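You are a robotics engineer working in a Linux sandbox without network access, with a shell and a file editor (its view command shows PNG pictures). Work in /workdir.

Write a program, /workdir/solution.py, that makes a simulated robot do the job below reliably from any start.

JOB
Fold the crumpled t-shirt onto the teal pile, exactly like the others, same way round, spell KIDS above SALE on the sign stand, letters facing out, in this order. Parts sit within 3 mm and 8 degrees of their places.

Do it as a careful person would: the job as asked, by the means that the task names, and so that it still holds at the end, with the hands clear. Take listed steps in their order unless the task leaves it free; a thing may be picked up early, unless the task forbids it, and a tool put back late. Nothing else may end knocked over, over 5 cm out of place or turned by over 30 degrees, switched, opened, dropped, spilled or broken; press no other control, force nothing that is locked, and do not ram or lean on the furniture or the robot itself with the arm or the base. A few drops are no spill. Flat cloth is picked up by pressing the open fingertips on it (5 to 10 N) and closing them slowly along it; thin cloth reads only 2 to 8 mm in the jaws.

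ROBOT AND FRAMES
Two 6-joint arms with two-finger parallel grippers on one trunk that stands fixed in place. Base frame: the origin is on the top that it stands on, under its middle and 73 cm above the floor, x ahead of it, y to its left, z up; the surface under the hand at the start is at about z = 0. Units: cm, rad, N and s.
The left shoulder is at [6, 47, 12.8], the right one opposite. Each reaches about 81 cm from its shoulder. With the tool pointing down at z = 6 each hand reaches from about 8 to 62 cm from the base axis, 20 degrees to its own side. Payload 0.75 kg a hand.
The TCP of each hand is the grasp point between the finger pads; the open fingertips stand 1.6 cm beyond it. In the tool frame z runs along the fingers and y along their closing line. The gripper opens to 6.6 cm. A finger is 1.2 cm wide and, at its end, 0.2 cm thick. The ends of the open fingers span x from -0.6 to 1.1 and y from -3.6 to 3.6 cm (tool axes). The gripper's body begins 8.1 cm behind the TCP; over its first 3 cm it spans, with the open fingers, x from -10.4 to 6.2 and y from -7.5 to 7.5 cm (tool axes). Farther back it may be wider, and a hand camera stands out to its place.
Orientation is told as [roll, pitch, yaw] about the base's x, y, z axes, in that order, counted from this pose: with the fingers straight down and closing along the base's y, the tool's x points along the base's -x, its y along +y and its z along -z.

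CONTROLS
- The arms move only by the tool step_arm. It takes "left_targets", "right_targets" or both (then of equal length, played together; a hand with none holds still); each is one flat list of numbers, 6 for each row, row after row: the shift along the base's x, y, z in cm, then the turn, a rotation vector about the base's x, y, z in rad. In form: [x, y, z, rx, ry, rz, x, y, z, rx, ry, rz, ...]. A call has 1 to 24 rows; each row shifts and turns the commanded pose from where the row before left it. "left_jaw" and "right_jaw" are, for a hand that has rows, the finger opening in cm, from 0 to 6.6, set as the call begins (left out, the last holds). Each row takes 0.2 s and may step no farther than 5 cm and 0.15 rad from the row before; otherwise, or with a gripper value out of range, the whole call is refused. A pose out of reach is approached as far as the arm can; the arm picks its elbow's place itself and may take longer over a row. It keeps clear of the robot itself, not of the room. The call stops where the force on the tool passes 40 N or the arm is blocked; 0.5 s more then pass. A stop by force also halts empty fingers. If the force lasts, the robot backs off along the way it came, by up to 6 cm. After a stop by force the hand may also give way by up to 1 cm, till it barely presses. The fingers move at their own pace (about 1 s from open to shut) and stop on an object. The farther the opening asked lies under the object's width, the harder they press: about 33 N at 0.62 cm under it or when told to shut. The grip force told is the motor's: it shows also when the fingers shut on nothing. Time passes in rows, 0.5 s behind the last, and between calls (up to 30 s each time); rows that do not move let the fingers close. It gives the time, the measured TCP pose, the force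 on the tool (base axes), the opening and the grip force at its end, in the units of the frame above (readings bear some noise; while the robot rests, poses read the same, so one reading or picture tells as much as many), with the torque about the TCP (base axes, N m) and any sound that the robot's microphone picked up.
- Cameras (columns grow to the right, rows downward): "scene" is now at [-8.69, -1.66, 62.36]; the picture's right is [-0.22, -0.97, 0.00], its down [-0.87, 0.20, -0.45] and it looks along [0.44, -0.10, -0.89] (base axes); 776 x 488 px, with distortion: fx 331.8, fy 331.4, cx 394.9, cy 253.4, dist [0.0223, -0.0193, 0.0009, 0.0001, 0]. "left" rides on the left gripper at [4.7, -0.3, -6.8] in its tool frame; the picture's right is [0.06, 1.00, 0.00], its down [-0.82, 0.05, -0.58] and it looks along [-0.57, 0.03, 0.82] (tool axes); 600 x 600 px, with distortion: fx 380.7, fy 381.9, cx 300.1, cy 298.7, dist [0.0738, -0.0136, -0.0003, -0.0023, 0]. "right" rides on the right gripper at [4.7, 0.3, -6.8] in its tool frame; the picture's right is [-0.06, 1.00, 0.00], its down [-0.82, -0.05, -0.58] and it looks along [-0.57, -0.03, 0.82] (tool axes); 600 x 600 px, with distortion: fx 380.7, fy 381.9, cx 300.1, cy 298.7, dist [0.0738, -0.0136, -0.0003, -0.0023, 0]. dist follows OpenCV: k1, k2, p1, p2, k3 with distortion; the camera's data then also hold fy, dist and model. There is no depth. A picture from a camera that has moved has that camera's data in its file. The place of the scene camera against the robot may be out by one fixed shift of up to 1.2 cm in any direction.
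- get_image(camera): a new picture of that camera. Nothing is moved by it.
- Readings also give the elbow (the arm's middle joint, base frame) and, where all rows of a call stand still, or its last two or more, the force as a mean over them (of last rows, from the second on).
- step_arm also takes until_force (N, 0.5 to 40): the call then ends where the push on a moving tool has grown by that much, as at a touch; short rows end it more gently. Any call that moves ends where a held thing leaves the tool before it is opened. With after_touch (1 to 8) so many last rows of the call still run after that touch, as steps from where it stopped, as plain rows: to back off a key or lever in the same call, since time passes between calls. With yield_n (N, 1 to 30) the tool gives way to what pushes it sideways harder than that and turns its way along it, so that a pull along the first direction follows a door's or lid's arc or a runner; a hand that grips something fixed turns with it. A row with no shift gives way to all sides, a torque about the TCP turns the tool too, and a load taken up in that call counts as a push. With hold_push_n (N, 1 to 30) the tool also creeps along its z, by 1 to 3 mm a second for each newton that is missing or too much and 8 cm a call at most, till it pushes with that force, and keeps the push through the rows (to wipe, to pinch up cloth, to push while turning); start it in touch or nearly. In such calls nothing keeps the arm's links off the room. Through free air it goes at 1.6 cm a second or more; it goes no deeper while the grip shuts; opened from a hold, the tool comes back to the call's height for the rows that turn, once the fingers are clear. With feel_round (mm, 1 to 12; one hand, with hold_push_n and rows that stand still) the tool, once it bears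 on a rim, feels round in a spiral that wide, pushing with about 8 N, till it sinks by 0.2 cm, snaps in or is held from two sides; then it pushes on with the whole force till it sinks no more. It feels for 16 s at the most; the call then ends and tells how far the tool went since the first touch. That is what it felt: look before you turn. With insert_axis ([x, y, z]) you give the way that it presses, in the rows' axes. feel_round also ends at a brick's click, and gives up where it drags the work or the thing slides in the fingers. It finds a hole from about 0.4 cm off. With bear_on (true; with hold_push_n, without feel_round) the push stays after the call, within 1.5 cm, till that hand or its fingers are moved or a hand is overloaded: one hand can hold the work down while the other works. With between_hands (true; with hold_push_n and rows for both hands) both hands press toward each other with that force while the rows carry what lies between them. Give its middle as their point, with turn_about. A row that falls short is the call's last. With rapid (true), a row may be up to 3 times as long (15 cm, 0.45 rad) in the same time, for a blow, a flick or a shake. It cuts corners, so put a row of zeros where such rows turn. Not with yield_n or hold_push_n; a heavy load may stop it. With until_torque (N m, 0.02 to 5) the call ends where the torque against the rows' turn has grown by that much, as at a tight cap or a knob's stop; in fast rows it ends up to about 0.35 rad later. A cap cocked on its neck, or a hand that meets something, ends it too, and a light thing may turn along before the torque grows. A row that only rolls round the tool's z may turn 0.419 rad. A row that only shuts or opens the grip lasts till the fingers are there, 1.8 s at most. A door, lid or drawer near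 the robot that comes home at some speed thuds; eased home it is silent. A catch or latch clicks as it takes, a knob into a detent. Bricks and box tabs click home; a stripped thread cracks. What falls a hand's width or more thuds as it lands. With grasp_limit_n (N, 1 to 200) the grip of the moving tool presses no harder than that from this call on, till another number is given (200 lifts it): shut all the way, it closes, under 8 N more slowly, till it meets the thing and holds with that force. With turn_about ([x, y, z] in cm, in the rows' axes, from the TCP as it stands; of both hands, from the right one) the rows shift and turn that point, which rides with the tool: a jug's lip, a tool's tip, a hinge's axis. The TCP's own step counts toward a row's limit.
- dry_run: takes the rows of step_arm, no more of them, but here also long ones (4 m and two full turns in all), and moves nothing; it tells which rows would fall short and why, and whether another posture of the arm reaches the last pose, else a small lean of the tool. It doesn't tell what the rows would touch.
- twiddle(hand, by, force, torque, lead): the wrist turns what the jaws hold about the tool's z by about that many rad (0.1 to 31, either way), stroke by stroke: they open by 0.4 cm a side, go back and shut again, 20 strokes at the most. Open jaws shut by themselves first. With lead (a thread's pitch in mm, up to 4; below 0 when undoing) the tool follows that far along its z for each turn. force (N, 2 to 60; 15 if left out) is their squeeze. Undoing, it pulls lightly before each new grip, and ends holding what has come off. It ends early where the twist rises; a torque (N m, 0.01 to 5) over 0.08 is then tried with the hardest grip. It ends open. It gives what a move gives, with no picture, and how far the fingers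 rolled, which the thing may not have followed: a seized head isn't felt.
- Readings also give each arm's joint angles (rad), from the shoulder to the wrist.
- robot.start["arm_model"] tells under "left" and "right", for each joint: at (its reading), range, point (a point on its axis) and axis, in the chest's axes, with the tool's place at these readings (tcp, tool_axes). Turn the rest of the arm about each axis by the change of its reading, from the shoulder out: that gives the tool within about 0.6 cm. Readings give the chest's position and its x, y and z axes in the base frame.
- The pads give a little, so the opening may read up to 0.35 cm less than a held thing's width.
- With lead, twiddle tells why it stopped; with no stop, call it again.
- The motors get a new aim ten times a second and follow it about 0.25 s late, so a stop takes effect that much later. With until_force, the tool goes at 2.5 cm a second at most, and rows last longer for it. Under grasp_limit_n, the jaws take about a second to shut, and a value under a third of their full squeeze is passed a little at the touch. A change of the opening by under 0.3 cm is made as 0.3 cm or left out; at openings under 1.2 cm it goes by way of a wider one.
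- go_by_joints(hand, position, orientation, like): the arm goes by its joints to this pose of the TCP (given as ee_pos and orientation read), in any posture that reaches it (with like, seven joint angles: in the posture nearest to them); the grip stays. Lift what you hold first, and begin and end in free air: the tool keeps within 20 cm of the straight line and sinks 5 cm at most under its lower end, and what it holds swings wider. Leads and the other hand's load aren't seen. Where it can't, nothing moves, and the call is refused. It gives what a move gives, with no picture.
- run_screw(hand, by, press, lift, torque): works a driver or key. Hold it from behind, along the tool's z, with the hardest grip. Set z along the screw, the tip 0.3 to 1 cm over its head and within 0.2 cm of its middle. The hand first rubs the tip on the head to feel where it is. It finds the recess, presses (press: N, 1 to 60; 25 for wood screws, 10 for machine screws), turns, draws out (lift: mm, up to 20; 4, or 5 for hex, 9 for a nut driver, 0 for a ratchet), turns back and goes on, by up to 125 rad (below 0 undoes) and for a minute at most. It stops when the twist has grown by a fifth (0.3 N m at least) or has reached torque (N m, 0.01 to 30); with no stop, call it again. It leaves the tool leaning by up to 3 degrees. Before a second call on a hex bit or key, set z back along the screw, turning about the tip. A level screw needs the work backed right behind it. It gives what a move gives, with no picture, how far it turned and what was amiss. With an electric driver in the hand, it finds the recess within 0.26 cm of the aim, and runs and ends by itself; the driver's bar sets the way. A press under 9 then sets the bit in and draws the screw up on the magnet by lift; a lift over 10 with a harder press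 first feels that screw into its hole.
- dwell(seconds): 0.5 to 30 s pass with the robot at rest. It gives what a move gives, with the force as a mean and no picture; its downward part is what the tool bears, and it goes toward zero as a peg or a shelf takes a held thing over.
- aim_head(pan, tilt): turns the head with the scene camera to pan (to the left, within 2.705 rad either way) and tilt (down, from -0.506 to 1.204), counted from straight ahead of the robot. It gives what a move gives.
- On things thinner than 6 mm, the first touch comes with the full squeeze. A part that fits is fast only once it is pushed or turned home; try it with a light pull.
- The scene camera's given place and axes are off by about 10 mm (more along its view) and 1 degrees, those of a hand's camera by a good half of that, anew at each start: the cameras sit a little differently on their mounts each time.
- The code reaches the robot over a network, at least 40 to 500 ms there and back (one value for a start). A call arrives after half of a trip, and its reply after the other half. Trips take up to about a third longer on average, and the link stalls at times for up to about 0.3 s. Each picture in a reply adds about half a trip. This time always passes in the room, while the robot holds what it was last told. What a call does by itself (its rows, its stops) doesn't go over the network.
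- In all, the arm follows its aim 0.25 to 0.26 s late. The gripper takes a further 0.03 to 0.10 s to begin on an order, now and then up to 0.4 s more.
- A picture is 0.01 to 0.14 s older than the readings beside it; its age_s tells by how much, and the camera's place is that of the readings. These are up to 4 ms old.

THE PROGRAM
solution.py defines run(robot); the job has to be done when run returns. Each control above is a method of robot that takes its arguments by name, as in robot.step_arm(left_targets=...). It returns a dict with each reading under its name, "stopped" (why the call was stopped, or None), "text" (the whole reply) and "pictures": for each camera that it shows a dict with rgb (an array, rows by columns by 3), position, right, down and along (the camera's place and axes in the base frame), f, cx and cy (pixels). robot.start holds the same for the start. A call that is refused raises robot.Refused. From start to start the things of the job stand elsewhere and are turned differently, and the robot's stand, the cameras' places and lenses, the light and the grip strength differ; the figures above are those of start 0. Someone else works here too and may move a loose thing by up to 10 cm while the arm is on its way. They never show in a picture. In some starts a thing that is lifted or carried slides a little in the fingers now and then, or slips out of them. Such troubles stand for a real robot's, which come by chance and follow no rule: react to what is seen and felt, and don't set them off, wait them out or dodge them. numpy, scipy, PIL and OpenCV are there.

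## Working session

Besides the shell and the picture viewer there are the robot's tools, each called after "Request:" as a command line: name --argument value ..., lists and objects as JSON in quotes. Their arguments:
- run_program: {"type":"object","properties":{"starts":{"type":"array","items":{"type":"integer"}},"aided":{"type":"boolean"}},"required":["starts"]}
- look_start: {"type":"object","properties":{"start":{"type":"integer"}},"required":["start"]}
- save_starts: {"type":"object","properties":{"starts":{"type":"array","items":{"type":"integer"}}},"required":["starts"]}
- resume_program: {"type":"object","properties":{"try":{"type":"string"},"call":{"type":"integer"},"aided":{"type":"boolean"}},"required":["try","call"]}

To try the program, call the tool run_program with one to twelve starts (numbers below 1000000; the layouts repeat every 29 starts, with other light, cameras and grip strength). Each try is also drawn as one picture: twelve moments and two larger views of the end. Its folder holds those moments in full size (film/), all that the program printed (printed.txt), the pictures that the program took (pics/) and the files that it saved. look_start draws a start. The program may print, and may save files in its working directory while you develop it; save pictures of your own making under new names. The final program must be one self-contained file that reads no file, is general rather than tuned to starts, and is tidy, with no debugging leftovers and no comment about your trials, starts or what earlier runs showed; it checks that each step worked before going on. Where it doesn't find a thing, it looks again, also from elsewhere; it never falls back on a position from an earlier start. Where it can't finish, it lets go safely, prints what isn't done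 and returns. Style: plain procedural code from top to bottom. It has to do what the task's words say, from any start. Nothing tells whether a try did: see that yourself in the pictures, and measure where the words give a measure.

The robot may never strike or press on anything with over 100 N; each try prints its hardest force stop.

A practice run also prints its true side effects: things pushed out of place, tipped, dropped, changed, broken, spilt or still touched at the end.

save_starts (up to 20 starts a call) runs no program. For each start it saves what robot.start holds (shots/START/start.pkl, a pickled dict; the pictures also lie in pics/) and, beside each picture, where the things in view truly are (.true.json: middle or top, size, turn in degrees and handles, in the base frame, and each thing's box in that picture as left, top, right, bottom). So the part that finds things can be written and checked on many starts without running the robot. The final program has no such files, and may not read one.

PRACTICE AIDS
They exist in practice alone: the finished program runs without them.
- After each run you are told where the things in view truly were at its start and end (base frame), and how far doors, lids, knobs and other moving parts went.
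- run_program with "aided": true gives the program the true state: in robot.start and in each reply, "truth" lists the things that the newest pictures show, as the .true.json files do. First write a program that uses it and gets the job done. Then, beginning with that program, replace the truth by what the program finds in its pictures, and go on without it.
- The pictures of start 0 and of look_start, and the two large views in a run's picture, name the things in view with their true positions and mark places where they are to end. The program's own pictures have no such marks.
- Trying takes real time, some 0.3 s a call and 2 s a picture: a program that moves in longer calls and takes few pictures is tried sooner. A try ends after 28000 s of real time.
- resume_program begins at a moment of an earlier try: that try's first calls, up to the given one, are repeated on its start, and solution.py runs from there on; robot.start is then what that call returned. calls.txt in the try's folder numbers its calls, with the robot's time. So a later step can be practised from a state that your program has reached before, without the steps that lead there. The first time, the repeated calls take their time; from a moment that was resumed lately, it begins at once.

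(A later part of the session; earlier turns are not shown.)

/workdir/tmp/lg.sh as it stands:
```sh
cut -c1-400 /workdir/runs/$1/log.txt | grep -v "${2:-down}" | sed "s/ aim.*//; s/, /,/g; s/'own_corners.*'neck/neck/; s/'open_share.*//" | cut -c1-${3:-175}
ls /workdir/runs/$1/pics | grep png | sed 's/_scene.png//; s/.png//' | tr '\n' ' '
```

```bash
cd /workdir/tmp && for s in 45 47 49 51 55; do echo; echo "=== $s"; sh lg.sh 053_start$s 'down\|nip\|TRUE\|sag\|over\|leg\|start\|touch\|laid\|excess' 150 | grep '^\[' | sed 's/\[\([0-9]*\)\] /\1 /' | tr '\n' '|'; done
```

```text
=== 45
16 pile [32.43,39.59,0.0,0.01,0.0,0.0] lane -4.0|29 grip [33.44,20.67,-0.03,3.0,0.04,0.02] 0.8 3.56|43 hem [36.57,-19.01] -1.36 0.61|107 hem [39.05,9.78] 1.05 0.84|129 hem [50.66,-1.03] 0.21 1.0|134 hem [50.65,-1.08] 0.21 1.0|158 pose [14.34,-3.95,0.0,0.01] length 42.68 body 15.44 sleeves 20.55 18.21 tips [-42.61,4.37] [-42.74,-5.89]|246 strip [15.42,-2.29,0.0,-0.02] 41.1 [8.4,8.4,8.3,8.1,8.1,8.0,8.0,7.8,8.9,10.4,10.4,10.0,9.5,9.4,9.4,9.3,9.0,9.2]|262 drift 0.0|278 bundle [52.63,-3.38,0.0,0.02] [23.04,20.05] 0.99 1.83 [1.44,0.33] -0.14|278 sun 13.64 0.85|278 the fold is not neat|281 hem [51.28,6.62] 1.71 0.75|361 hem [46.03,-5.86] -0.31 0.88|384 hem [35.4,4.58] 0.77 0.71|406 hem [37.35,-21.68] -1.5 0.9|429 hem [36.89,-11.7] -0.42 0.81|451 hem [32.16,15.46] 1.75 0.89|473 hem [38.15,-17.04] -0.91 0.83|478 hem [44.83,-4.57] 0.03 0.83|520 TROUBLE Late()|
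=== 47
18 pile [32.59,39.96,0.0,0.2,0.0,0.0] lane -4.0|32 grip [34.62,16.38,0.15,-3.1,-0.03,-0.03] 0.84 3.55|48 hem [37.17,-15.91] -0.94 0.57|112 hem [49.47,-1.49] 0.1 0.86|134 hem [51.93,-5.48] -0.03 0.99|140 hem [51.92,-5.47] -0.03 0.99|171 hem [35.24,-14.61] -1.5 1.01|188 the cloth has slipped|197 hem [47.54,4.09] 1.05 0.8|254 hem [39.56,8.18] 0.66 0.9|277 hem [52.4,-1.76] -0.1 1.01|282 hem [52.38,-1.75] -0.1 1.01|304 pose [13.98,-2.44,0.0,-0.04] length 43.57 body 15.29 sleeves 20.26 20.77 tips [-43.42,6.03] [-43.7,-4.15]|370 strip [14.69,0.03,0.0,-0.1] 42.54 [9.8,9.8,9.8,9.3,9.2,9.1,8.8,8.6,8.5,10.0,10.0,10.0,9.9,10.0,9.8,9.7,9.7,9.4]|387 drift 0.0|404 bundle [53.08,-3.69,0.0,-0.11] [23.67,22.0] 0.99 0.74 [2.83,-0.75] -0.01|404 sun 12.6 -0.72|404 the fold is not neat|407 hem [51.85,-14.72] -1.68 0.77|468 hem [34.7,9.81] 1.12 0.78|495 hem [34.91,14.43] 1.47 0.88|518 hem [36.84,4.48] 0.7 0.8|521 TROUBLE Late()|
=== 49
16 pile [29.5,47.59,0.0,-0.03,0.0,0.0] lane -4.0|31 grip [32.32,25.75,-0.08,1.64,0.0,-0.01] 0.76 3.57|43 hem [23.27,1.28] 2.3 0.59|98 hem [50.5,-5.02] -0.14 0.99|104 hem [50.51,-5.0] -0.14 0.99|125 pose [14.59,-4.05,0.0,0.01] length 42.34 body 15.38 sleeves 22.39 19.11 tips [-42.48,4.6] [-42.18,-5.82]|172 strip [15.43,-5.27,0.0,0.05] 41.04 [9.5,9.8,9.8,9.6,9.8,9.8,9.7,9.5,8.8,7.5,8.0,8.1,8.1,8.3,8.3,8.1,8.4,8.5]|188 drift 0.0|205 bundle [51.62,-4.4,0.0,0.07] [22.34,22.09] 0.96 2.0 [1.29,0.59] -0.13|205 sun 13.46 1.04|205 the fold is not neat|208 hem [50.7,6.73] 1.64 0.72|266 hem [51.21,-5.21] -0.07 1.0|270 hem [51.2,-5.2] -0.07 1.0|291 pose [15.58,-8.05,0.0,0.11] length 41.91 body 14.97 sleeves 20.74 18.49 tips [-41.43,5.42] [-42.37,-4.22]|342 strip [16.55,-7.78,0.0,0.11] 40.41 [8.9,8.9,8.7,8.2,8.0,8.0,7.9,7.8,7.5,9.0,9.2,9.0,8.5,8.3,8.2,7.8,7.7,7.6]|358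 drift -0.29|373 bundle [51.94,-4.04,0.0,0.14] [21.02,19.71] 0.97 1.16 [2.14,0.66] -0.02|373 sun 11.97 0.71|405 pile [23.62,-6.57,0.0,-0.02] goal [27.69,-7.56,0.0,0.14]|422 shown [2.27,0.33] 0.05|423 shown [1.91,-0.23] -0.02|431 shown [-0.25,0.28] 0.05|454 pile [28.32,20.72,0.0,-0.13] home [29.5,47.59,0.0,-0.03]|477 pile [30.55,49.52,0.0,-0.21] home [29.5,47.59,0.0,-0.03]|
=== 51
18 pile [32.43,51.8,0.0,-0.02,0.0,0.0] lane 0.0|33 grip [34.2,31.81,-0.11,1.52,-0.0,0.07] 0.76 3.56|46 hem [35.86,-5.93] -0.98 0.57|109 hem [46.63,3.34] 0.1 0.88|132 hem [46.88,1.28] 0.03 0.97|137 hem [46.89,1.31] 0.03 0.97|170 hem [33.35,-16.52] -1.61 1.0|195 pose [20.43,0.23,0.0,-0.03] length 36.38 body 15.2 sleeves 17.91 18.61 tips [-36.32,3.92] [-36.45,-4.47]|203 hem [58.92,-0.87] -0.03 1.01|227 pose [19.31,-1.29,0.0,0.03] length 37.11 body 14.49 sleeves 18.63 17.65 tips [-36.95,2.67] [-37.27,-4.02]|233 hem [57.93,-0.51] -0.03 1.0|295 hem [45.13,2.25] 0.1 0.84|322 hem [45.01,4.41] 0.1 0.97|328 hem [44.85,4.55] 0.14 0.98|348 pose [14.07,-2.16,0.0,0.02] length 42.99 body 15.72 sleeves 21.31 18.93 tips [-43.08,4.38] [-42.89,-5.64]|399 strip [15.17,-1.99,0.0,0.03] 41.38 [7.9,8.0,7.9,7.8,7.9,7.8,7.6,7.5,7.4,8.4,8.3,8.1,7.5,7.2,7.1,7.1,7.1,7.1]|417 drift 0.0|432 bundle [51.07,-0.19,0.0,-0.02] [21.56,19.7] 0.97 1.32 [2.07,-0.6] 0.08|432 sun 12.3 -0.89|462 pile [26.09,0.98,0.0,-0.07] goal [26.29,0.25,0.0,-0.02]|478 shown [2.37,0.05] -0.02|480 shown [1.47,0.11] 0.02|488 shown [0.31,0.73] 0.06|510 pile [30.48,23.06,0.0,-0.14] home [32.43,51.8,0.0,-0.02]|521 TROUBLE Late()|
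=== 55
19 pile [32.36,39.85,0.0,-0.12,0.0,0.0] lane -4.0|30 the hand does not see the stand|54 grip [24.03,17.1,0.34,1.15,-0.05,-0.03] 0.79 3.57|57 STOP stopped in row 8 (left hand): the held thing left the tool; the commanded pose is now the measured one [] [20.13,23.19,9.79,-1.94,-0.07,-0.0|85 grip [22.2,19.9,0.32,1.31,-0.05,-0.03] 0.8 3.57|97 hem [36.66,-18.89] -1.36 0.62|162 hem [42.62,-7.52] -0.24 0.77|186 hem [19.7,-1.26] 3.07 0.65|211 hem [35.17,-10.72] -0.35 0.55|242 hem [45.71,-8.84] -0.17 0.89|267 hem [50.73,-5.18] -0.1 0.98|272 hem [50.73,-5.15] -0.1 0.98|294 pose [14.15,-6.5,0.0,0.06] length 43.1 body 15.62 sleeves 21.61 18.88 tips [-42.84,4.43] [-43.36,-5.26]|364 strip [14.69,-6.31,0.0,0.06] 42.06 [8.2,8.5,8.6,8.2,8.2,8.3,8.4,8.2,7.9,10.2,9.9,9.4,8.9,8.3,8.4,8.6,8.7,8.4]|383 drift 0.0|400 bundle [52.87,-3.94,0.0,0.07] [23.77,19.19] 0.99 0.77 [2.62,0.22] -0.09|400 sun 12.85 0.54|432 pile [24.45,-4.59,0.0,-0.1] goal [27.06,-5.83,0.0,0.07]|450 shown [3.87,1.82] 0.06|452 shown [1.75,0.24] -0.0|462 shown [-0.13,0.05] 0.04|486 pile [30.12,20.33,0.0,-0.19] home [32.36,39.85,0.0,-0.12]|522 cannot find the pile|522 TROUBLE Late()|
```

```bash
cd /workdir && wc -l src/*.py dev/*.py && cat src/a_motion.py src/b_see.py
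```

```text
   218 src/a_motion.py
   134 src/b_see.py
   153 src/c_things.py
    59 src/d_stand.py
   268 src/e_spread.py
   292 src/f_fold.py
    33 dev/e1.py
    17 dev/e10.py
    11 dev/e11.py
    23 dev/e12.py
    46 dev/e13.py
    36 dev/e14.py
    26 dev/e15.py
    25 dev/e16.py
    31 dev/e17.py
    18 dev/e18.py
    19 dev/e19.py
    42 dev/e2.py
    28 dev/e20.py
    25 dev/e21.py
    29 dev/e22.py
    21 dev/e3.py
    19 dev/e4.py
    17 dev/e5.py
    31 dev/e6.py
    17 dev/e7.py
    13 dev/e8.py
    25 dev/e9.py
   174 dev/f_fold_old.py
    41 dev/g1.py
   123 dev/lib0.py
   113 dev/lib1.py
   198 dev/lib2.py
    15 dev/p0.py
     5 dev/p1.py
    20 dev/p2.py
    27 dev/p3.py
    21 dev/p4.py
    21 dev/p5.py
    18 dev/p6.py
    11 dev/p7.py
    15 dev/r1.py
    34 dev/shim.py
     2 dev/st20.py
     2 dev/st3.py
    45 dev/x1.py
    79 dev/x2.py
    63 dev/x3.py
    80 dev/x4.py
    85 dev/x5.py
    74 dev/x6.py
    12 dev/x7.py
    23 dev/xl.py
  2977 total
import itertools
import re
import cv2
import numpy as np
from scipy.ndimage import binary_fill_holes, gaussian_filter1d
from scipy.optimize import least_squares, minimize
from scipy.spatial.transform import Rotation as Rot

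# Lengths are in cm and angles in rad. A pose is (x, y, z, roll, lean x, lean y): the roll about
# a thing's own z, and the way in which its underside leans from straight down. A hand's fingers
# point along its own -z and close along its y, and its camera rides on its -x side.
LEFT, RIGHT = HANDS = ('left', 'right')
SIDE = {LEFT: 1, RIGHT: -1}
OTHER = {LEFT: RIGHT, RIGHT: LEFT}
SHOULDER = {h: np.array([6., 47. * SIDE[h], 12.8]) for h in HANDS}
PI = np.pi
OPEN = 6.6
S = {}


class Trouble(Exception):
    """A step has not worked."""


# ---------------------------------------------------------------- geometry

def wrap(angle, period=2 * PI):
    return (angle + period / 2) % period - period / 2


def unit(angle):
    return np.array([np.cos(angle), np.sin(angle)])


def bearing(v):
    return np.arctan2(v[1], v[0])


def turned(points, angle):
    return np.asarray(points, float) @ np.array([unit(angle), unit(angle + PI / 2)])


def norm(v):
    return np.linalg.norm(v, axis=-1)


def attitude(pose):
    return Rot.from_rotvec([pose[5], -pose[4], 0]) * Rot.from_euler('z', pose[3])


def pose_of(point, turn, near):
    down = turn.apply([0, 0, -1])
    lean = unit(bearing(down)) * np.arccos(np.clip(-down[2], -1, 1))
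    roll = (attitude([0, 0, 0, 0, *lean]).inv() * turn).as_rotvec()[2]
    return np.r_[point, near + wrap(roll - near), lean]


def upright(x, y, z, roll):
    return np.array([x, y, z, roll, 0, 0], float)


def placed(points, pose):
    """Points of a thing's own frame, in the base frame."""
    return np.asarray(points, float) @ attitude(pose).as_matrix().T + pose[:3]


def local(points, pose):
    return (np.asarray(points, float) - pose[:3]) @ attitude(pose).as_matrix()


def shifted(pose, point, roll=0):
    return np.r_[placed(point, pose), pose[3] + roll, pose[4:]]


# ---------------------------------------------------------------- moving the arms

def azimuth(hand, point):
    return bearing(np.asarray(point[:2]) - SHOULDER[hand][:2])


def roll_for(hand, point, closing):
    """The roll nearest to the arm's own at which the fingers close along a bearing."""
    return azimuth(hand, point) + wrap(closing - PI / 2 - azimuth(hand, point), PI)


def measured(hand):
    point = S['reading'][hand + '_ee_pos']
    near = S['aim'][hand][3] if hand in S['aim'] else azimuth(hand, point)
    return pose_of(point, Rot.from_euler('xyz', S['reading'][hand + '_orientation']), near)


def width(hand):
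    return S['reading'][hand + '_width']


def pointing(lean):
    angle = norm(lean)[..., None]
    return np.concatenate([lean * np.sinc(angle / PI), -np.cos(angle)], -1)


def within_reach(hand, point, leans):
    """Which leans the arm can take at a point, clear of the trunk and with its elbow kept in."""
    fingers = pointing(leans)
    wrist = point - 20 * fingers - SHOULDER[hand]
    span, way = norm(wrist), np.arctan2(wrist[:, 1], wrist[:, 0])
    slope = np.arcsin(wrist[:, 2] / span) + np.arccos(np.minimum((span ** 2 + 30.6 ** 2 - 30 ** 2) / (61.2 * span), 1))
    elbow = 30.6 * np.c_[np.cos(slope) * np.cos(way), np.cos(slope) * np.sin(way), np.sin(slope)]
    forearm = (wrist - elbow) / 30
    under = np.cross(np.c_[-np.sin(way), np.cos(way), 0 * way], forearm)
    return ((span > 14) & (span < np.interp(point[2], (10, 45), (58.5, 54))) & (wrist[:, 0] > 1.8 + .235 * abs(wrist[:, 1]))
            & (slope > .2) & (elbow[:, 1] + SHOULDER[hand][1] > min(-49, point[1]))
            & ((forearm * fingers).sum(1) > np.cos(2.11)) & ((under * fingers).sum(1) > .1))


def reachable(hand, pose):
    """The pose with the nearest lean that the arm can take."""
    if within_reach(hand, pose[:3], pose[None, 4:])[0]:
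        return pose
    lean = pose[4:]
    for span in (2.2, .2, .03):
        leans = lean + np.mgrid[-1:1:61j, -1:1:61j].reshape(2, -1).T * span
        leans = leans[within_reach(hand, pose[:3], leans)]
        if len(leans):
            lean = leans[norm(leans - pose[4:]).argmin()]
    return np.r_[pose[:4], lean]


def tip_at(hand, pose):
    """The pose that brings the fingertips, rather than the TCP, to a place."""
    pose = np.array(pose, float)
    return np.r_[pose[:3] - 1.6 * pointing(reachable(hand, pose)[4:]), pose[3:]]


def fingertip(hand):
    return placed([0, 0, -1.6], measured(hand))


def rows_of(track):
    axes = Rot.concatenate([attitude(pose) for pose in track])
    return np.c_[np.diff(track[:, :3], axis=0), (axes[1:] * axes[:-1].inv()).as_rotvec()]


def plan(ways, step):
    """Cuts each hand's way into poses one row apart, the hands keeping in time."""
    tracks = {h: S['aim'][h][None] for h in ways}
    for goals in zip(*ways.values()):
        legs = {}
        for h, goal in zip(ways, goals):
            start = tracks[h][-1]
            end = reachable(h, np.r_[goal, [start[3], 0, 0][len(goal) - 3:]].astype(float))
            legs[h] = np.linspace(start, end, 2 + int(max(norm(end[:3] - start[:3]) / 4, norm(end[3:] - start[3:]) / .3)))
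        marks = np.linspace(0, 1, max(len(leg) for leg in legs.values()))
        for h, leg in legs.items():
            legs[h] = np.array([reachable(h, p) if 0 < m < 1 else p for m, p in zip(marks, np.linspace(leg[0], leg[-1], len(marks)))])
        effort = [np.maximum(norm(d[:, :3]) / step, (abs(d[:, 3]) ** 2 + norm(d[:, 4:]) ** 2) ** .5 / .135)
                  for d in (np.diff(leg, axis=0) for leg in legs.values())]
        clock = np.r_[0, np.cumsum(np.max(effort, 0) + 1e-6)]
        for count in range(int(np.ceil(clock[-1] - .001)) or 1, 400):
            ticks = np.linspace(0, clock[-1], count + 1)
            cut = {h: np.array([np.interp(ticks, clock, column) for column in leg.T]).T for h, leg in legs.items()}
            if all(norm(rows_of(c)[:, 3:]).max() < .149 for c in cut.values()):
                break
        tracks = {h: np.r_[tracks[h], cut[h][1:]] for h in ways}
    return tracks


def send(rows, jaw=None, **options):
    for h in rows:
        options[h + '_targets'] = [float(v) for v in np.ravel(rows[h])]
        if jaw is not None:
            options[h + '_jaw'] = jaw
    S['reading'] = S['robot'].step_arm(**options)
    return S['reading']


def follow(ways, step=4.5, jaw=None, detours=5, **options):
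    """Takes the hands through their poses. False where they were stopped or fell short."""
    tracks = plan(ways, step)
    last = len(next(iter(tracks.values()))) - 1
    for first in range(0, last, 24):
        reply = send({h: rows_of(tracks[h][first:first + 25]) for h in ways}, jaw, **options)
        short = re.search(r'as far as the arm can: row (\d+)', reply['text'])
        if reply['stopped'] or short:
            S['aim'].update({h: measured(h) for h in ways})
            done = first + int(short[1]) if short else last
            if reply['stopped'] or done >= last or not detours:
                return False
            rest = {h: tracks[h][min(done + 2, last):] for h in ways}
            return follow(rest, 4.99, jaw, detours - 1, **options)
    S['aim'].update({h: tracks[h][-1] for h in ways})
    return True


def move(hand, *poses, **options):
    return follow({hand: poses}, **options)


def hold(hands, rows=1, jaw=None, **options):
    return send({h: np.zeros((rows, 6)) for h in hands}, jaw, **options)


def settle(hands, within=.3, tries=2):
    """Makes up for the sag and the friction of the joints."""
    for _ in range(tries):
        miss = {h: np.clip(S['aim'][h][:3] - measured(h)[:3], -2.5, 2.5) for h in hands}
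        if max(norm(m) for m in miss.values()) > within:
            send({h: np.r_[miss[h], 0, 0, 0] for h in hands})


def rise(hands, height, **options):
    return follow({h: [S['aim'][h] + [0, 0, max(0, height - S['aim'][h][2]), 0, 0, 0]] for h in hands}, **options)


def park(hands=HANDS):
    """Takes the hands out of the head camera's view of the table."""
    if min(S['aim'][h][2] for h in hands) < 15:
        rise(hands, 16)
    follow({h: [(24, 44 * SIDE[h], 32, 0)] for h in hands})


# ---------------------------------------------------------------- pictures

def look(camera):
    view = dict(S['robot'].get_image(camera=camera)['pictures'][camera])
    view['at'] = np.array(view['position'], float)
    view['axes'] = np.array([view['right'], view['down'], view['along']], float)
    return corrected(view, S['fix'].get(camera, np.zeros(6)))


def corrected(view, fix):
    """The view with its camera shifted and turned, both in the camera's own axes."""
    return dict(view, at=view['at'] + fix[:3] @ view['axes'], axes=Rot.from_rotvec(fix[3:]).as_matrix() @ view['axes'])


def project(view, points):
    local = (np.asarray(points, float) - view['at']) @ view['axes'].T
    x, y = (local[..., i] / np.maximum(local[..., 2], .1) for i in (0, 1))
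    k1, k2, p1, p2, _ = view.get('dist', np.zeros(5))
    r2 = np.minimum(x * x + y * y, 2.5)
    radial = 1 + k1 * r2 + k2 * r2 * r2
    u = x * radial + 2 * p1 * x * y + p2 * (r2 + 2 * x * x)
    v = y * radial + p1 * (r2 + 2 * y * y) + 2 * p2 * x * y
    return np.stack([view['f'] * u + view['cx'], view.get('fy', view['f']) * v + view['cy']], -1)


def level_grid(xs, ys, z, cell):
    x, y = np.meshgrid(np.arange(*xs, cell), np.arange(*ys, cell), indexing='ij')
    return np.stack([x, y, np.full_like(x, z)], -1)


def sample(view, grid, image=None):
    """What the picture shows at a grid of points."""
    pixels = project(view, grid).astype(np.float32)
    image = np.asarray(view['rgb'] if image is None else image, np.float32)
    return cv2.remap(image, pixels[..., 0], pixels[..., 1], cv2.INTER_LINEAR)


def tinted(view, grid=None):
    """Red, green and blue as shares of the table's own, in the picture or at a grid of points."""
    rgb = np.asarray(view['rgb'], np.float32) if grid is None else sample(view, grid)
    return np.moveaxis(rgb / S['table'], -1, 0)


def blobs(mask, least=1):
    """The connected parts of a mask, the largest first."""
    count, labels, stats, _ = cv2.connectedComponentsWithStats(mask.astype(np.uint8))
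    return [labels == i for i in 1 + np.argsort(-stats[1:, 4]) if stats[i, 4] >= least]


def corners(box):
    return np.array(list(itertools.product(*box)), float)


def cover(view, shapes, margin=0):
    """The part of the picture that some convex shapes take up, each given by its corners."""
    mask = np.zeros(view['rgb'].shape[:2], np.uint8)
    for shape in shapes:
        cv2.fillConvexPoly(mask, cv2.convexHull(project(view, shape).astype(np.int32)), 1)
    return cv2.dilate(mask, np.ones((2 * margin + 1,) * 2)) > 0


def finger_shapes(hand):
    gap = width(hand) / 2
    finger = np.r_[corners([(-.5, .5), (gap, gap + .2), (-1.6,)]), corners([(-2.5, 4), (gap, gap + 3), (4,)])]
    return [placed(finger * [1, side, 1], measured(hand)) for side in (1, -1)]


# ---------------------------------------------------------------- setting the cameras right

def camera_fix(view, marks, doubt, noise):
    """The shift and turn of a camera that bring known points onto their pixels."""
    def misses(fix):
        seen = project(corrected(view, fix), [point for point, _ in marks]) - [pixel for _, pixel in marks]
        return np.r_[seen.ravel() / noise, fix / doubt]
    return least_squares(misses, np.zeros(6), loss='soft_l1', f_scale=1.5).x


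def fingertip_mark(view, empty, pose):
    """Where the tip of a shut hand shows to the head, found against a picture without the hand."""
    tip = placed([0, 0, -1.6], pose)
    guess = project(view, tip)
    ahead = guess - project(view, pose[:3])
    green, before = tinted(view)[1], tinted(empty)[1]
    spots = np.argwhere(cv2.blur(1. * ((green < .62 * before) & (green < .5)), (2, 2)) > .7)[:, ::-1] - .5
    spots = spots[norm(spots - guess) < 28]
    if len(spots) < 20:
        return None
    ahead = ahead / norm(ahead)
    reach = spots @ ahead
    pixel = spots[reach > reach.max() - 5].mean(0)
    pixel = pixel + (reach.max() + .5 - pixel @ ahead) * ahead
    return (tip, pixel) if norm(pixel - guess) < 22 else None


def own_fingertip_marks(hand, view):
    """Where the corners of the open fingertips show to the hand's own camera, over the bare table."""
    grey = cv2.GaussianBlur(view['rgb'].mean(2), (0, 0), .8)
    marks = []
    for side in (1, -1):
        tip = np.array([0, side * width(hand) / 2, -1.6])
        middle, inward, near = project(view, placed([tip, tip - [0, side, 0], tip - [1, 0, 0]], measured(hand)))
        inward, near = ((p - middle) / norm(p - middle) for p in (inward, near))
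        left, top = middle.astype(int) - 60
        patch = grey[top:top + 120, left:left + 120]
        spots = np.argwhere(blobs(patch < np.percentile(patch, [2, 70]).mean())[0])[:, ::-1] + [left, top]
        for x, way in ((-.5, near + .9 * inward), (.5, inward - .2 * near)):
            reach = spots @ way
            marks.append((placed(tip + [x, 0, 0], measured(hand)), spots[reach > reach.max() - .7].mean(0)))
    return marks


def calibrate():
    """Sets all three cameras right by where they see the fingertips."""
    S['robot'].aim_head(pan=0, tilt=.95)
    park()
    empty = look('scene')
    S['table'] = np.median(sample(empty, level_grid((10, 60), (-20, 20), 0, 1)), (0, 1))
    marks = []
    for x, y, z, back, inward in ((12, 20, 17, .8, .2), (36, 12, 17, 0, .6), (52, 9, 7, 0, .6)):
        for height in sorted({17, z}, reverse=True):
            follow({h: [(x, y * SIDE[h], height, 0, -back, -inward * SIDE[h])] for h in HANDS}, jaw=0)
        view = look('scene')
        marks += filter(None, [fingertip_mark(view, empty, measured(h)) for h in HANDS])
    if len(marks) < 3:
        raise Trouble('the head camera does not see the hands')
    S['fix']['scene'] = camera_fix(empty, marks, [.9, .9, 1.3, .015, .015, .015], 2)
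    follow({h: [(50, 12 * SIDE[h], 8, 0)] for h in HANDS}, jaw=OPEN)
    hold(HANDS, 2, OPEN)
    for hand in HANDS:
        view = look(hand)
        S['fix'][hand] = camera_fix(view, own_fingertip_marks(hand, view), [.5, .5, .6, .008, .008, .008], 1)
    park()
```

```bash
cd /workdir && cat src/c_things.py src/d_stand.py
```

```text
# ---------------------------------------------------------------- finding rigid things

# A solid is a list of boxes, each given by its spans in x, y and z. The stand and the blocks
# face their own +y, and the pile has its collars toward its own +x.
PITCH = 3.2
TIERS = ((-2.8, 4.6), (2.8, .8))
STAND_OUTLINE = [((-6.8, 6.8), (-4.5, 4.5), (0, .8))] + [((-6.8, 6.8), (y - 1.8, y + 1.8), (0, z + .7)) for y, z in TIERS]
STAND = (STAND_OUTLINE[:1] + [((-6.8, 6.8), (-4.5, -1.1), (.8, 4.6))]
         + [((-6.8, 6.8), (y + dy - .25, y + dy + .25), (z, z + .7)) for y, z in TIERS for dy in (-1.55, 1.55)]
         + [((x - .3, x + .3), (y - 1.3, y + 1.3), (z, z + .44)) for y, z in TIERS for x in np.arange(-2, 3) * PITCH])
PILE = [((-11.2, 9.9), (-9.2, 9.2), (0, 4))]
PILE_TOP = 4.2


def fit_outline(view, mask, solid, guess):
    """The pose on the table at which a solid's outline covers a mask best, and how well it does."""
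    corner = np.array([columns.min(), rows.min()]) - 30
    patch = np.pad(mask, 30)[rows.min():rows.max() + 61, columns.min():columns.max() + 61]
    shapes = np.array([corners(box) for box in solid])

    def misfit(place):
        drawn = np.zeros(patch.shape, np.uint8)
        for pixels in project(view, placed(shapes, upright(*place[:2], 0, place[2]))):
            cv2.fillConvexPoly(drawn, cv2.convexHull(((pixels - corner) * 16).astype(np.int32)), 255, cv2.LINE_AA, 4)
        drawn = drawn / 255
        return 1 - drawn[patch].sum() / (patch.sum() + drawn[~patch].sum())

    simplex = np.array(guess) + np.r_[np.zeros((1, 3)), np.diag([1.2, 1.2, .2])]
    best = minimize(misfit, guess, method='Nelder-Mead', options=dict(initial_simplex=simplex, xatol=.02, fatol=.001))
    return upright(*best.x[:2], 0, wrap(best.x[2])), 1 - best.fun


def visible_edges(solid, eye):
    """Points along those edges of a solid that an eye sees, and the edges' directions."""
    low, high = np.moveaxis(np.array(solid, float), -1, 0)
    points, ways = [], []
    for box in solid:
        for a, b in itertools.combinations(corners(box), 2):
            if np.count_nonzero(a - b) == 1:
                count = max(1, int(norm(b - a) / .25))
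                points += list(np.linspace(a, b, 2 * count + 1)[1::2])
                ways += count * [(b - a) / norm(b - a)]
    points, ways = np.array(points)[:, None], np.array(ways)[:, None]
    beside = [points + .02 * (i * np.roll(ways, 1, 2) + j * np.roll(ways, 2, 2)) for i in (-1, 1) for j in (-1, 1)]
    sharp = sum(((p > low) & (p < high)).all(2).any(1) for p in beside) % 2 == 1
    enter, leave = np.sort([(bound - points) / (eye - points + 1e-9) for bound in (low + .01, high - .01)], 0)
    keep = sharp & ~(leave.min(2) > np.maximum(enter.max(2), 0)).any(1)
    return points[keep, 0], ways[keep, 0]


def edge_picture(view, hidden=()):
    """Brightness and tint, left blank where other things stand in front."""
    red, green, blue = np.moveaxis(np.log(view['rgb'].astype(np.float32) + 15), -1, 0)
    picture = np.dstack([cv2.GaussianBlur(green, (0, 0), .9), cv2.GaussianBlur(2 * red - green - blue, (0, 0), 1.3)])
    picture[cover(view, hidden, 5)] = np.nan
    return picture


def fit_edges(view, picture, solid, guess, doubt):
    """The pose near a guess at which a solid's edges lie best on a picture's, and how well they do."""
    points, ways = visible_edges(solid, local(view['at'], guess))
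    offsets, each = np.arange(-70., 71), np.arange(len(points))
    change, seeds = np.zeros(6), np.random.default_rng(0).normal(size=(600, 6)) * [1.3, 1.3, 1, 1, 1, 1]
    for blurs in ((4, 4, 3, 3, 2, 2, 1.5), (2, 1.5, 1.5, 1, 1, 1)):
        pose = guess + change * doubt
        pixels = project(view, placed(points, pose))
        along = project(view, placed(points + .1 * ways, pose)) - pixels
        normals = along[:, ::-1] * [1, -1] / norm(along)[:, None]
        slopes = np.transpose([((project(view, placed(points, pose + d / 10)) - pixels) * normals).sum(1) * 10 for d in np.diag(doubt)])
        lines = (pixels[:, None] + offsets[:, None] * normals[:, None]).astype(np.float32)
        shades = cv2.remap(picture, lines[..., 0], lines[..., 1], cv2.INTER_LINEAR, borderValue=(np.nan,) * 2)
        steps = norm(np.gradient(shades, axis=1))
        crest = (steps > np.roll(steps, 1, 1)) & (steps >= np.roll(steps, -1, 1))
        edges = np.where(crest, steps ** 2 / (steps ** 2 + .03 ** 2), np.where(np.isnan(steps), .08, 0))
        for blur in blurs:
            weights, sums = (gaussian_filter1d(e, blur, axis=1) * blur * 2.5 for e in (edges * crest, edges * crest * offsets))
            spots = np.clip(np.rint(seeds @ slopes.T) + 70, 0, 140).astype(int)
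            firmness = weights[each, spots] @ (slopes[:, :, None] * slopes[:, None]).reshape(-1, 36)
            pulls = sums[each, spots] @ slopes - 4 * blur ** 2 * change
            seeds = np.linalg.solve(firmness.reshape(-1, 6, 6) + 4 * blur ** 2 * np.eye(6), pulls[..., None])[..., 0]
        scores = (gaussian_filter1d(edges, 1.5, axis=1) * 3.76)[each, spots].sum(1) - ((seeds + change) ** 2).sum(1)
        change = change + seeds[scores.argmax()]
        seeds = np.random.default_rng(0).normal(size=(200, 6)) * .25
    seen = ~np.isnan(steps[:, 70])
    return guess + change * doubt, (scores.max() - .3 * (~seen).sum()) / max(seen.sum(), 40)


def table_blobs(view, mask, areas):
    """The parts of a mask that lie over the table and have a fitting size, each with its middle."""
    grid = level_grid((2, 58), (-30, 66), 2.5, .5)
    for blob in map(binary_fill_holes, blobs(cv2.medianBlur(mask.astype(np.uint8), 5), 400)):
        cells = grid[sample(view, grid, blob) > .5]
        if areas[0] < len(cells) / 4 < areas[1]:
            yield blob, cells.mean(0)[:2]


def teal(red, green, blue):
    return (red < .8 * green) & (blue < 1.19 * green) & (blue > .93 * green) & (green > .15)


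def see_stand(view):
    red, green, _ = tinted(view)
    fits = [fit_outline(view, blob, STAND_OUTLINE, (*middle, turn))
            for blob, middle in table_blobs(view, (green < .58) & (red > 1.1 * green), (90, 240))
            for turn in np.arange(8) * PI / 4]
    pose, match = max(fits, key=lambda fit: fit[1], default=(None, 0))
    return pose if match > .8 else None


def stand_from_above(hand, guess):
    """The stand's pose as a hand's camera sees it, with all of it in view."""
    view = look(hand)
    picture = edge_picture(view, finger_shapes(hand))
    fits = [fit_edges(view, picture, STAND, shifted(guess, [x, y, 0]), np.array([.7, .7, .5, .06, .05, .05]))
            for x in (-2.4, 0, 2.4) for y in (-2.4, 0, 2.4)]
    best = max(fits, key=lambda fit: fit[1])[0]
    # The pockets repeat, so the edges also fit one pocket along; there the outline takes in bright table.
    poses = [shifted(best, [x, 0, 0]) for x in (0, -PITCH, PITCH)]
    shades = [picture[cover(view, [placed(corners(box), pose) for box in STAND_OUTLINE]), 0] for pose in poses]
    best = poses[np.argmax([np.nansum(np.nanmedian(shades[0]) + .35 - shade) for shade in shades])]
    return fit_edges(view, picture, STAND, best, np.array([.4, .4, .5, .03, .04, .04]))


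def see_pile(view, least_y=30, height=4):
    fits = [fit_outline(view, blob, [(*PILE[0][:2], (0, height))], (*middle, 0))
            for blob, middle in table_blobs(view, teal(*tinted(view)), (380, 850)) if middle[1] > least_y]
    pose, match = max(fits, key=lambda fit: fit[1], default=(None, 0))
    return pose if match > .75 else None


def see_tray(view):
    """The tray's outline on the table."""
    grid = level_grid((8, 58), (-62, 0), 1, .5)
    red, green, blue = tinted(view, grid)
    trays = blobs(cv2.medianBlur(np.uint8((blue > 1.2 * green) & (red < .9 * green) & (green > .15)), 3), 300)
    return cv2.boxPoints(cv2.minAreaRect(grid[trays[0], :2].astype(np.float32))) if trays else None


def find(see, name):
    """Looks for a thing with the head, if need be with the hands away and the head turned."""
    for pan in (0, 0, .25, -.25):
        if pan:
            S['robot'].aim_head(pan=pan, tilt=.95)
        thing = see(look('scene'))
        if pan:
            S['robot'].aim_head(pan=0, tilt=.95)
        if thing is not None:
            return thing
        park()
    raise Trouble('cannot find ' + name)


# ---------------------------------------------------------------- moving the stand

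STAND_GRIP = np.array([0, -2.8, 4.3])
STAND_ASIDE = upright(9.2, 26.5, 0, PI / 2)


def grip_stand(stand, goal):
    """Takes the stand by its upper tier. Gives the hand's roll against the stand."""
    turns = [(half, *(wrap(p[3] + half - azimuth(LEFT, p)) for p in (stand, goal))) for half in (0, PI)]
    half, twist, _ = min(turns, key=lambda turn: max(abs(turn[1]), abs(turn[2])))
    roll = azimuth(LEFT, stand) + twist
    above = shifted(upright(*stand[:3], roll), [-2.5, 0, 18])
    rise([LEFT], 18)
    move(LEFT, above, jaw=5.6)
    stand, match = stand_from_above(LEFT, stand)
    for attempt in range(5):
        if match < .55:
            raise Trouble('the hand does not see the stand')
        hover = shifted(stand, STAND_GRIP + [0, 0, 4])
        hover[3] = roll + wrap(stand[3] + half - roll)
        if attempt and norm(hover[:2] - measured(LEFT)[:2]) < .25:
            break
        move(LEFT, hover, step=3)
        settle([LEFT], .15)
        view = look(LEFT)
        stand, match = fit_edges(view, edge_picture(view, finger_shapes(LEFT)), STAND, stand, np.array([.7, .7, .4, .03, .02, .02]))
    if not move(LEFT, S['aim'][LEFT] - [0, 0, 4, 0, 0, 0], step=1, until_force=20):
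        raise Trouble('the fingers do not go down beside the stand')
    hold([LEFT], 1, 0)
    print('grip', stand, match, width(LEFT)) #dbg
    if abs(width(LEFT) - 3.5) > .4:
        raise Trouble('the stand is not in the grip')
    return half


def carry_stand(goal, by, lift):
    """Sets the stand down at a goal, turning it at a place where there is room."""
    up = np.array([0, 0, lift, 0, 0, 0])
    for _ in range(5):
        stand = find(see_stand, 'the stand')
        if norm((stand - goal)[:2]) < 3.2 and abs(wrap(stand[3] - goal[3])) < .25:
            return stand
        try:
            half = grip_stand(stand, goal)
            start = S['aim'][LEFT]
            end = np.r_[placed(STAND_GRIP, goal)[:2], start[2:]]
            end[3] = azimuth(LEFT, end) + wrap(goal[3] + half - azimuth(LEFT, end))
            move(LEFT, start + up, np.r_[by, start[2:]] + up, np.r_[by, end[2:]] + up, end + up, step=2.5)
            if width(LEFT) > 2:
                settle([LEFT])
                move(LEFT, np.r_[S['aim'][LEFT][:2], start[2] - .1, S['aim'][LEFT][3:]], step=1.2)
        except Trouble as trouble:
            print(trouble)
        hold([LEFT], 1, 5.6)
        rise([LEFT], 14, step=3)
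        park([LEFT])
    raise Trouble('the stand cannot be moved')
```

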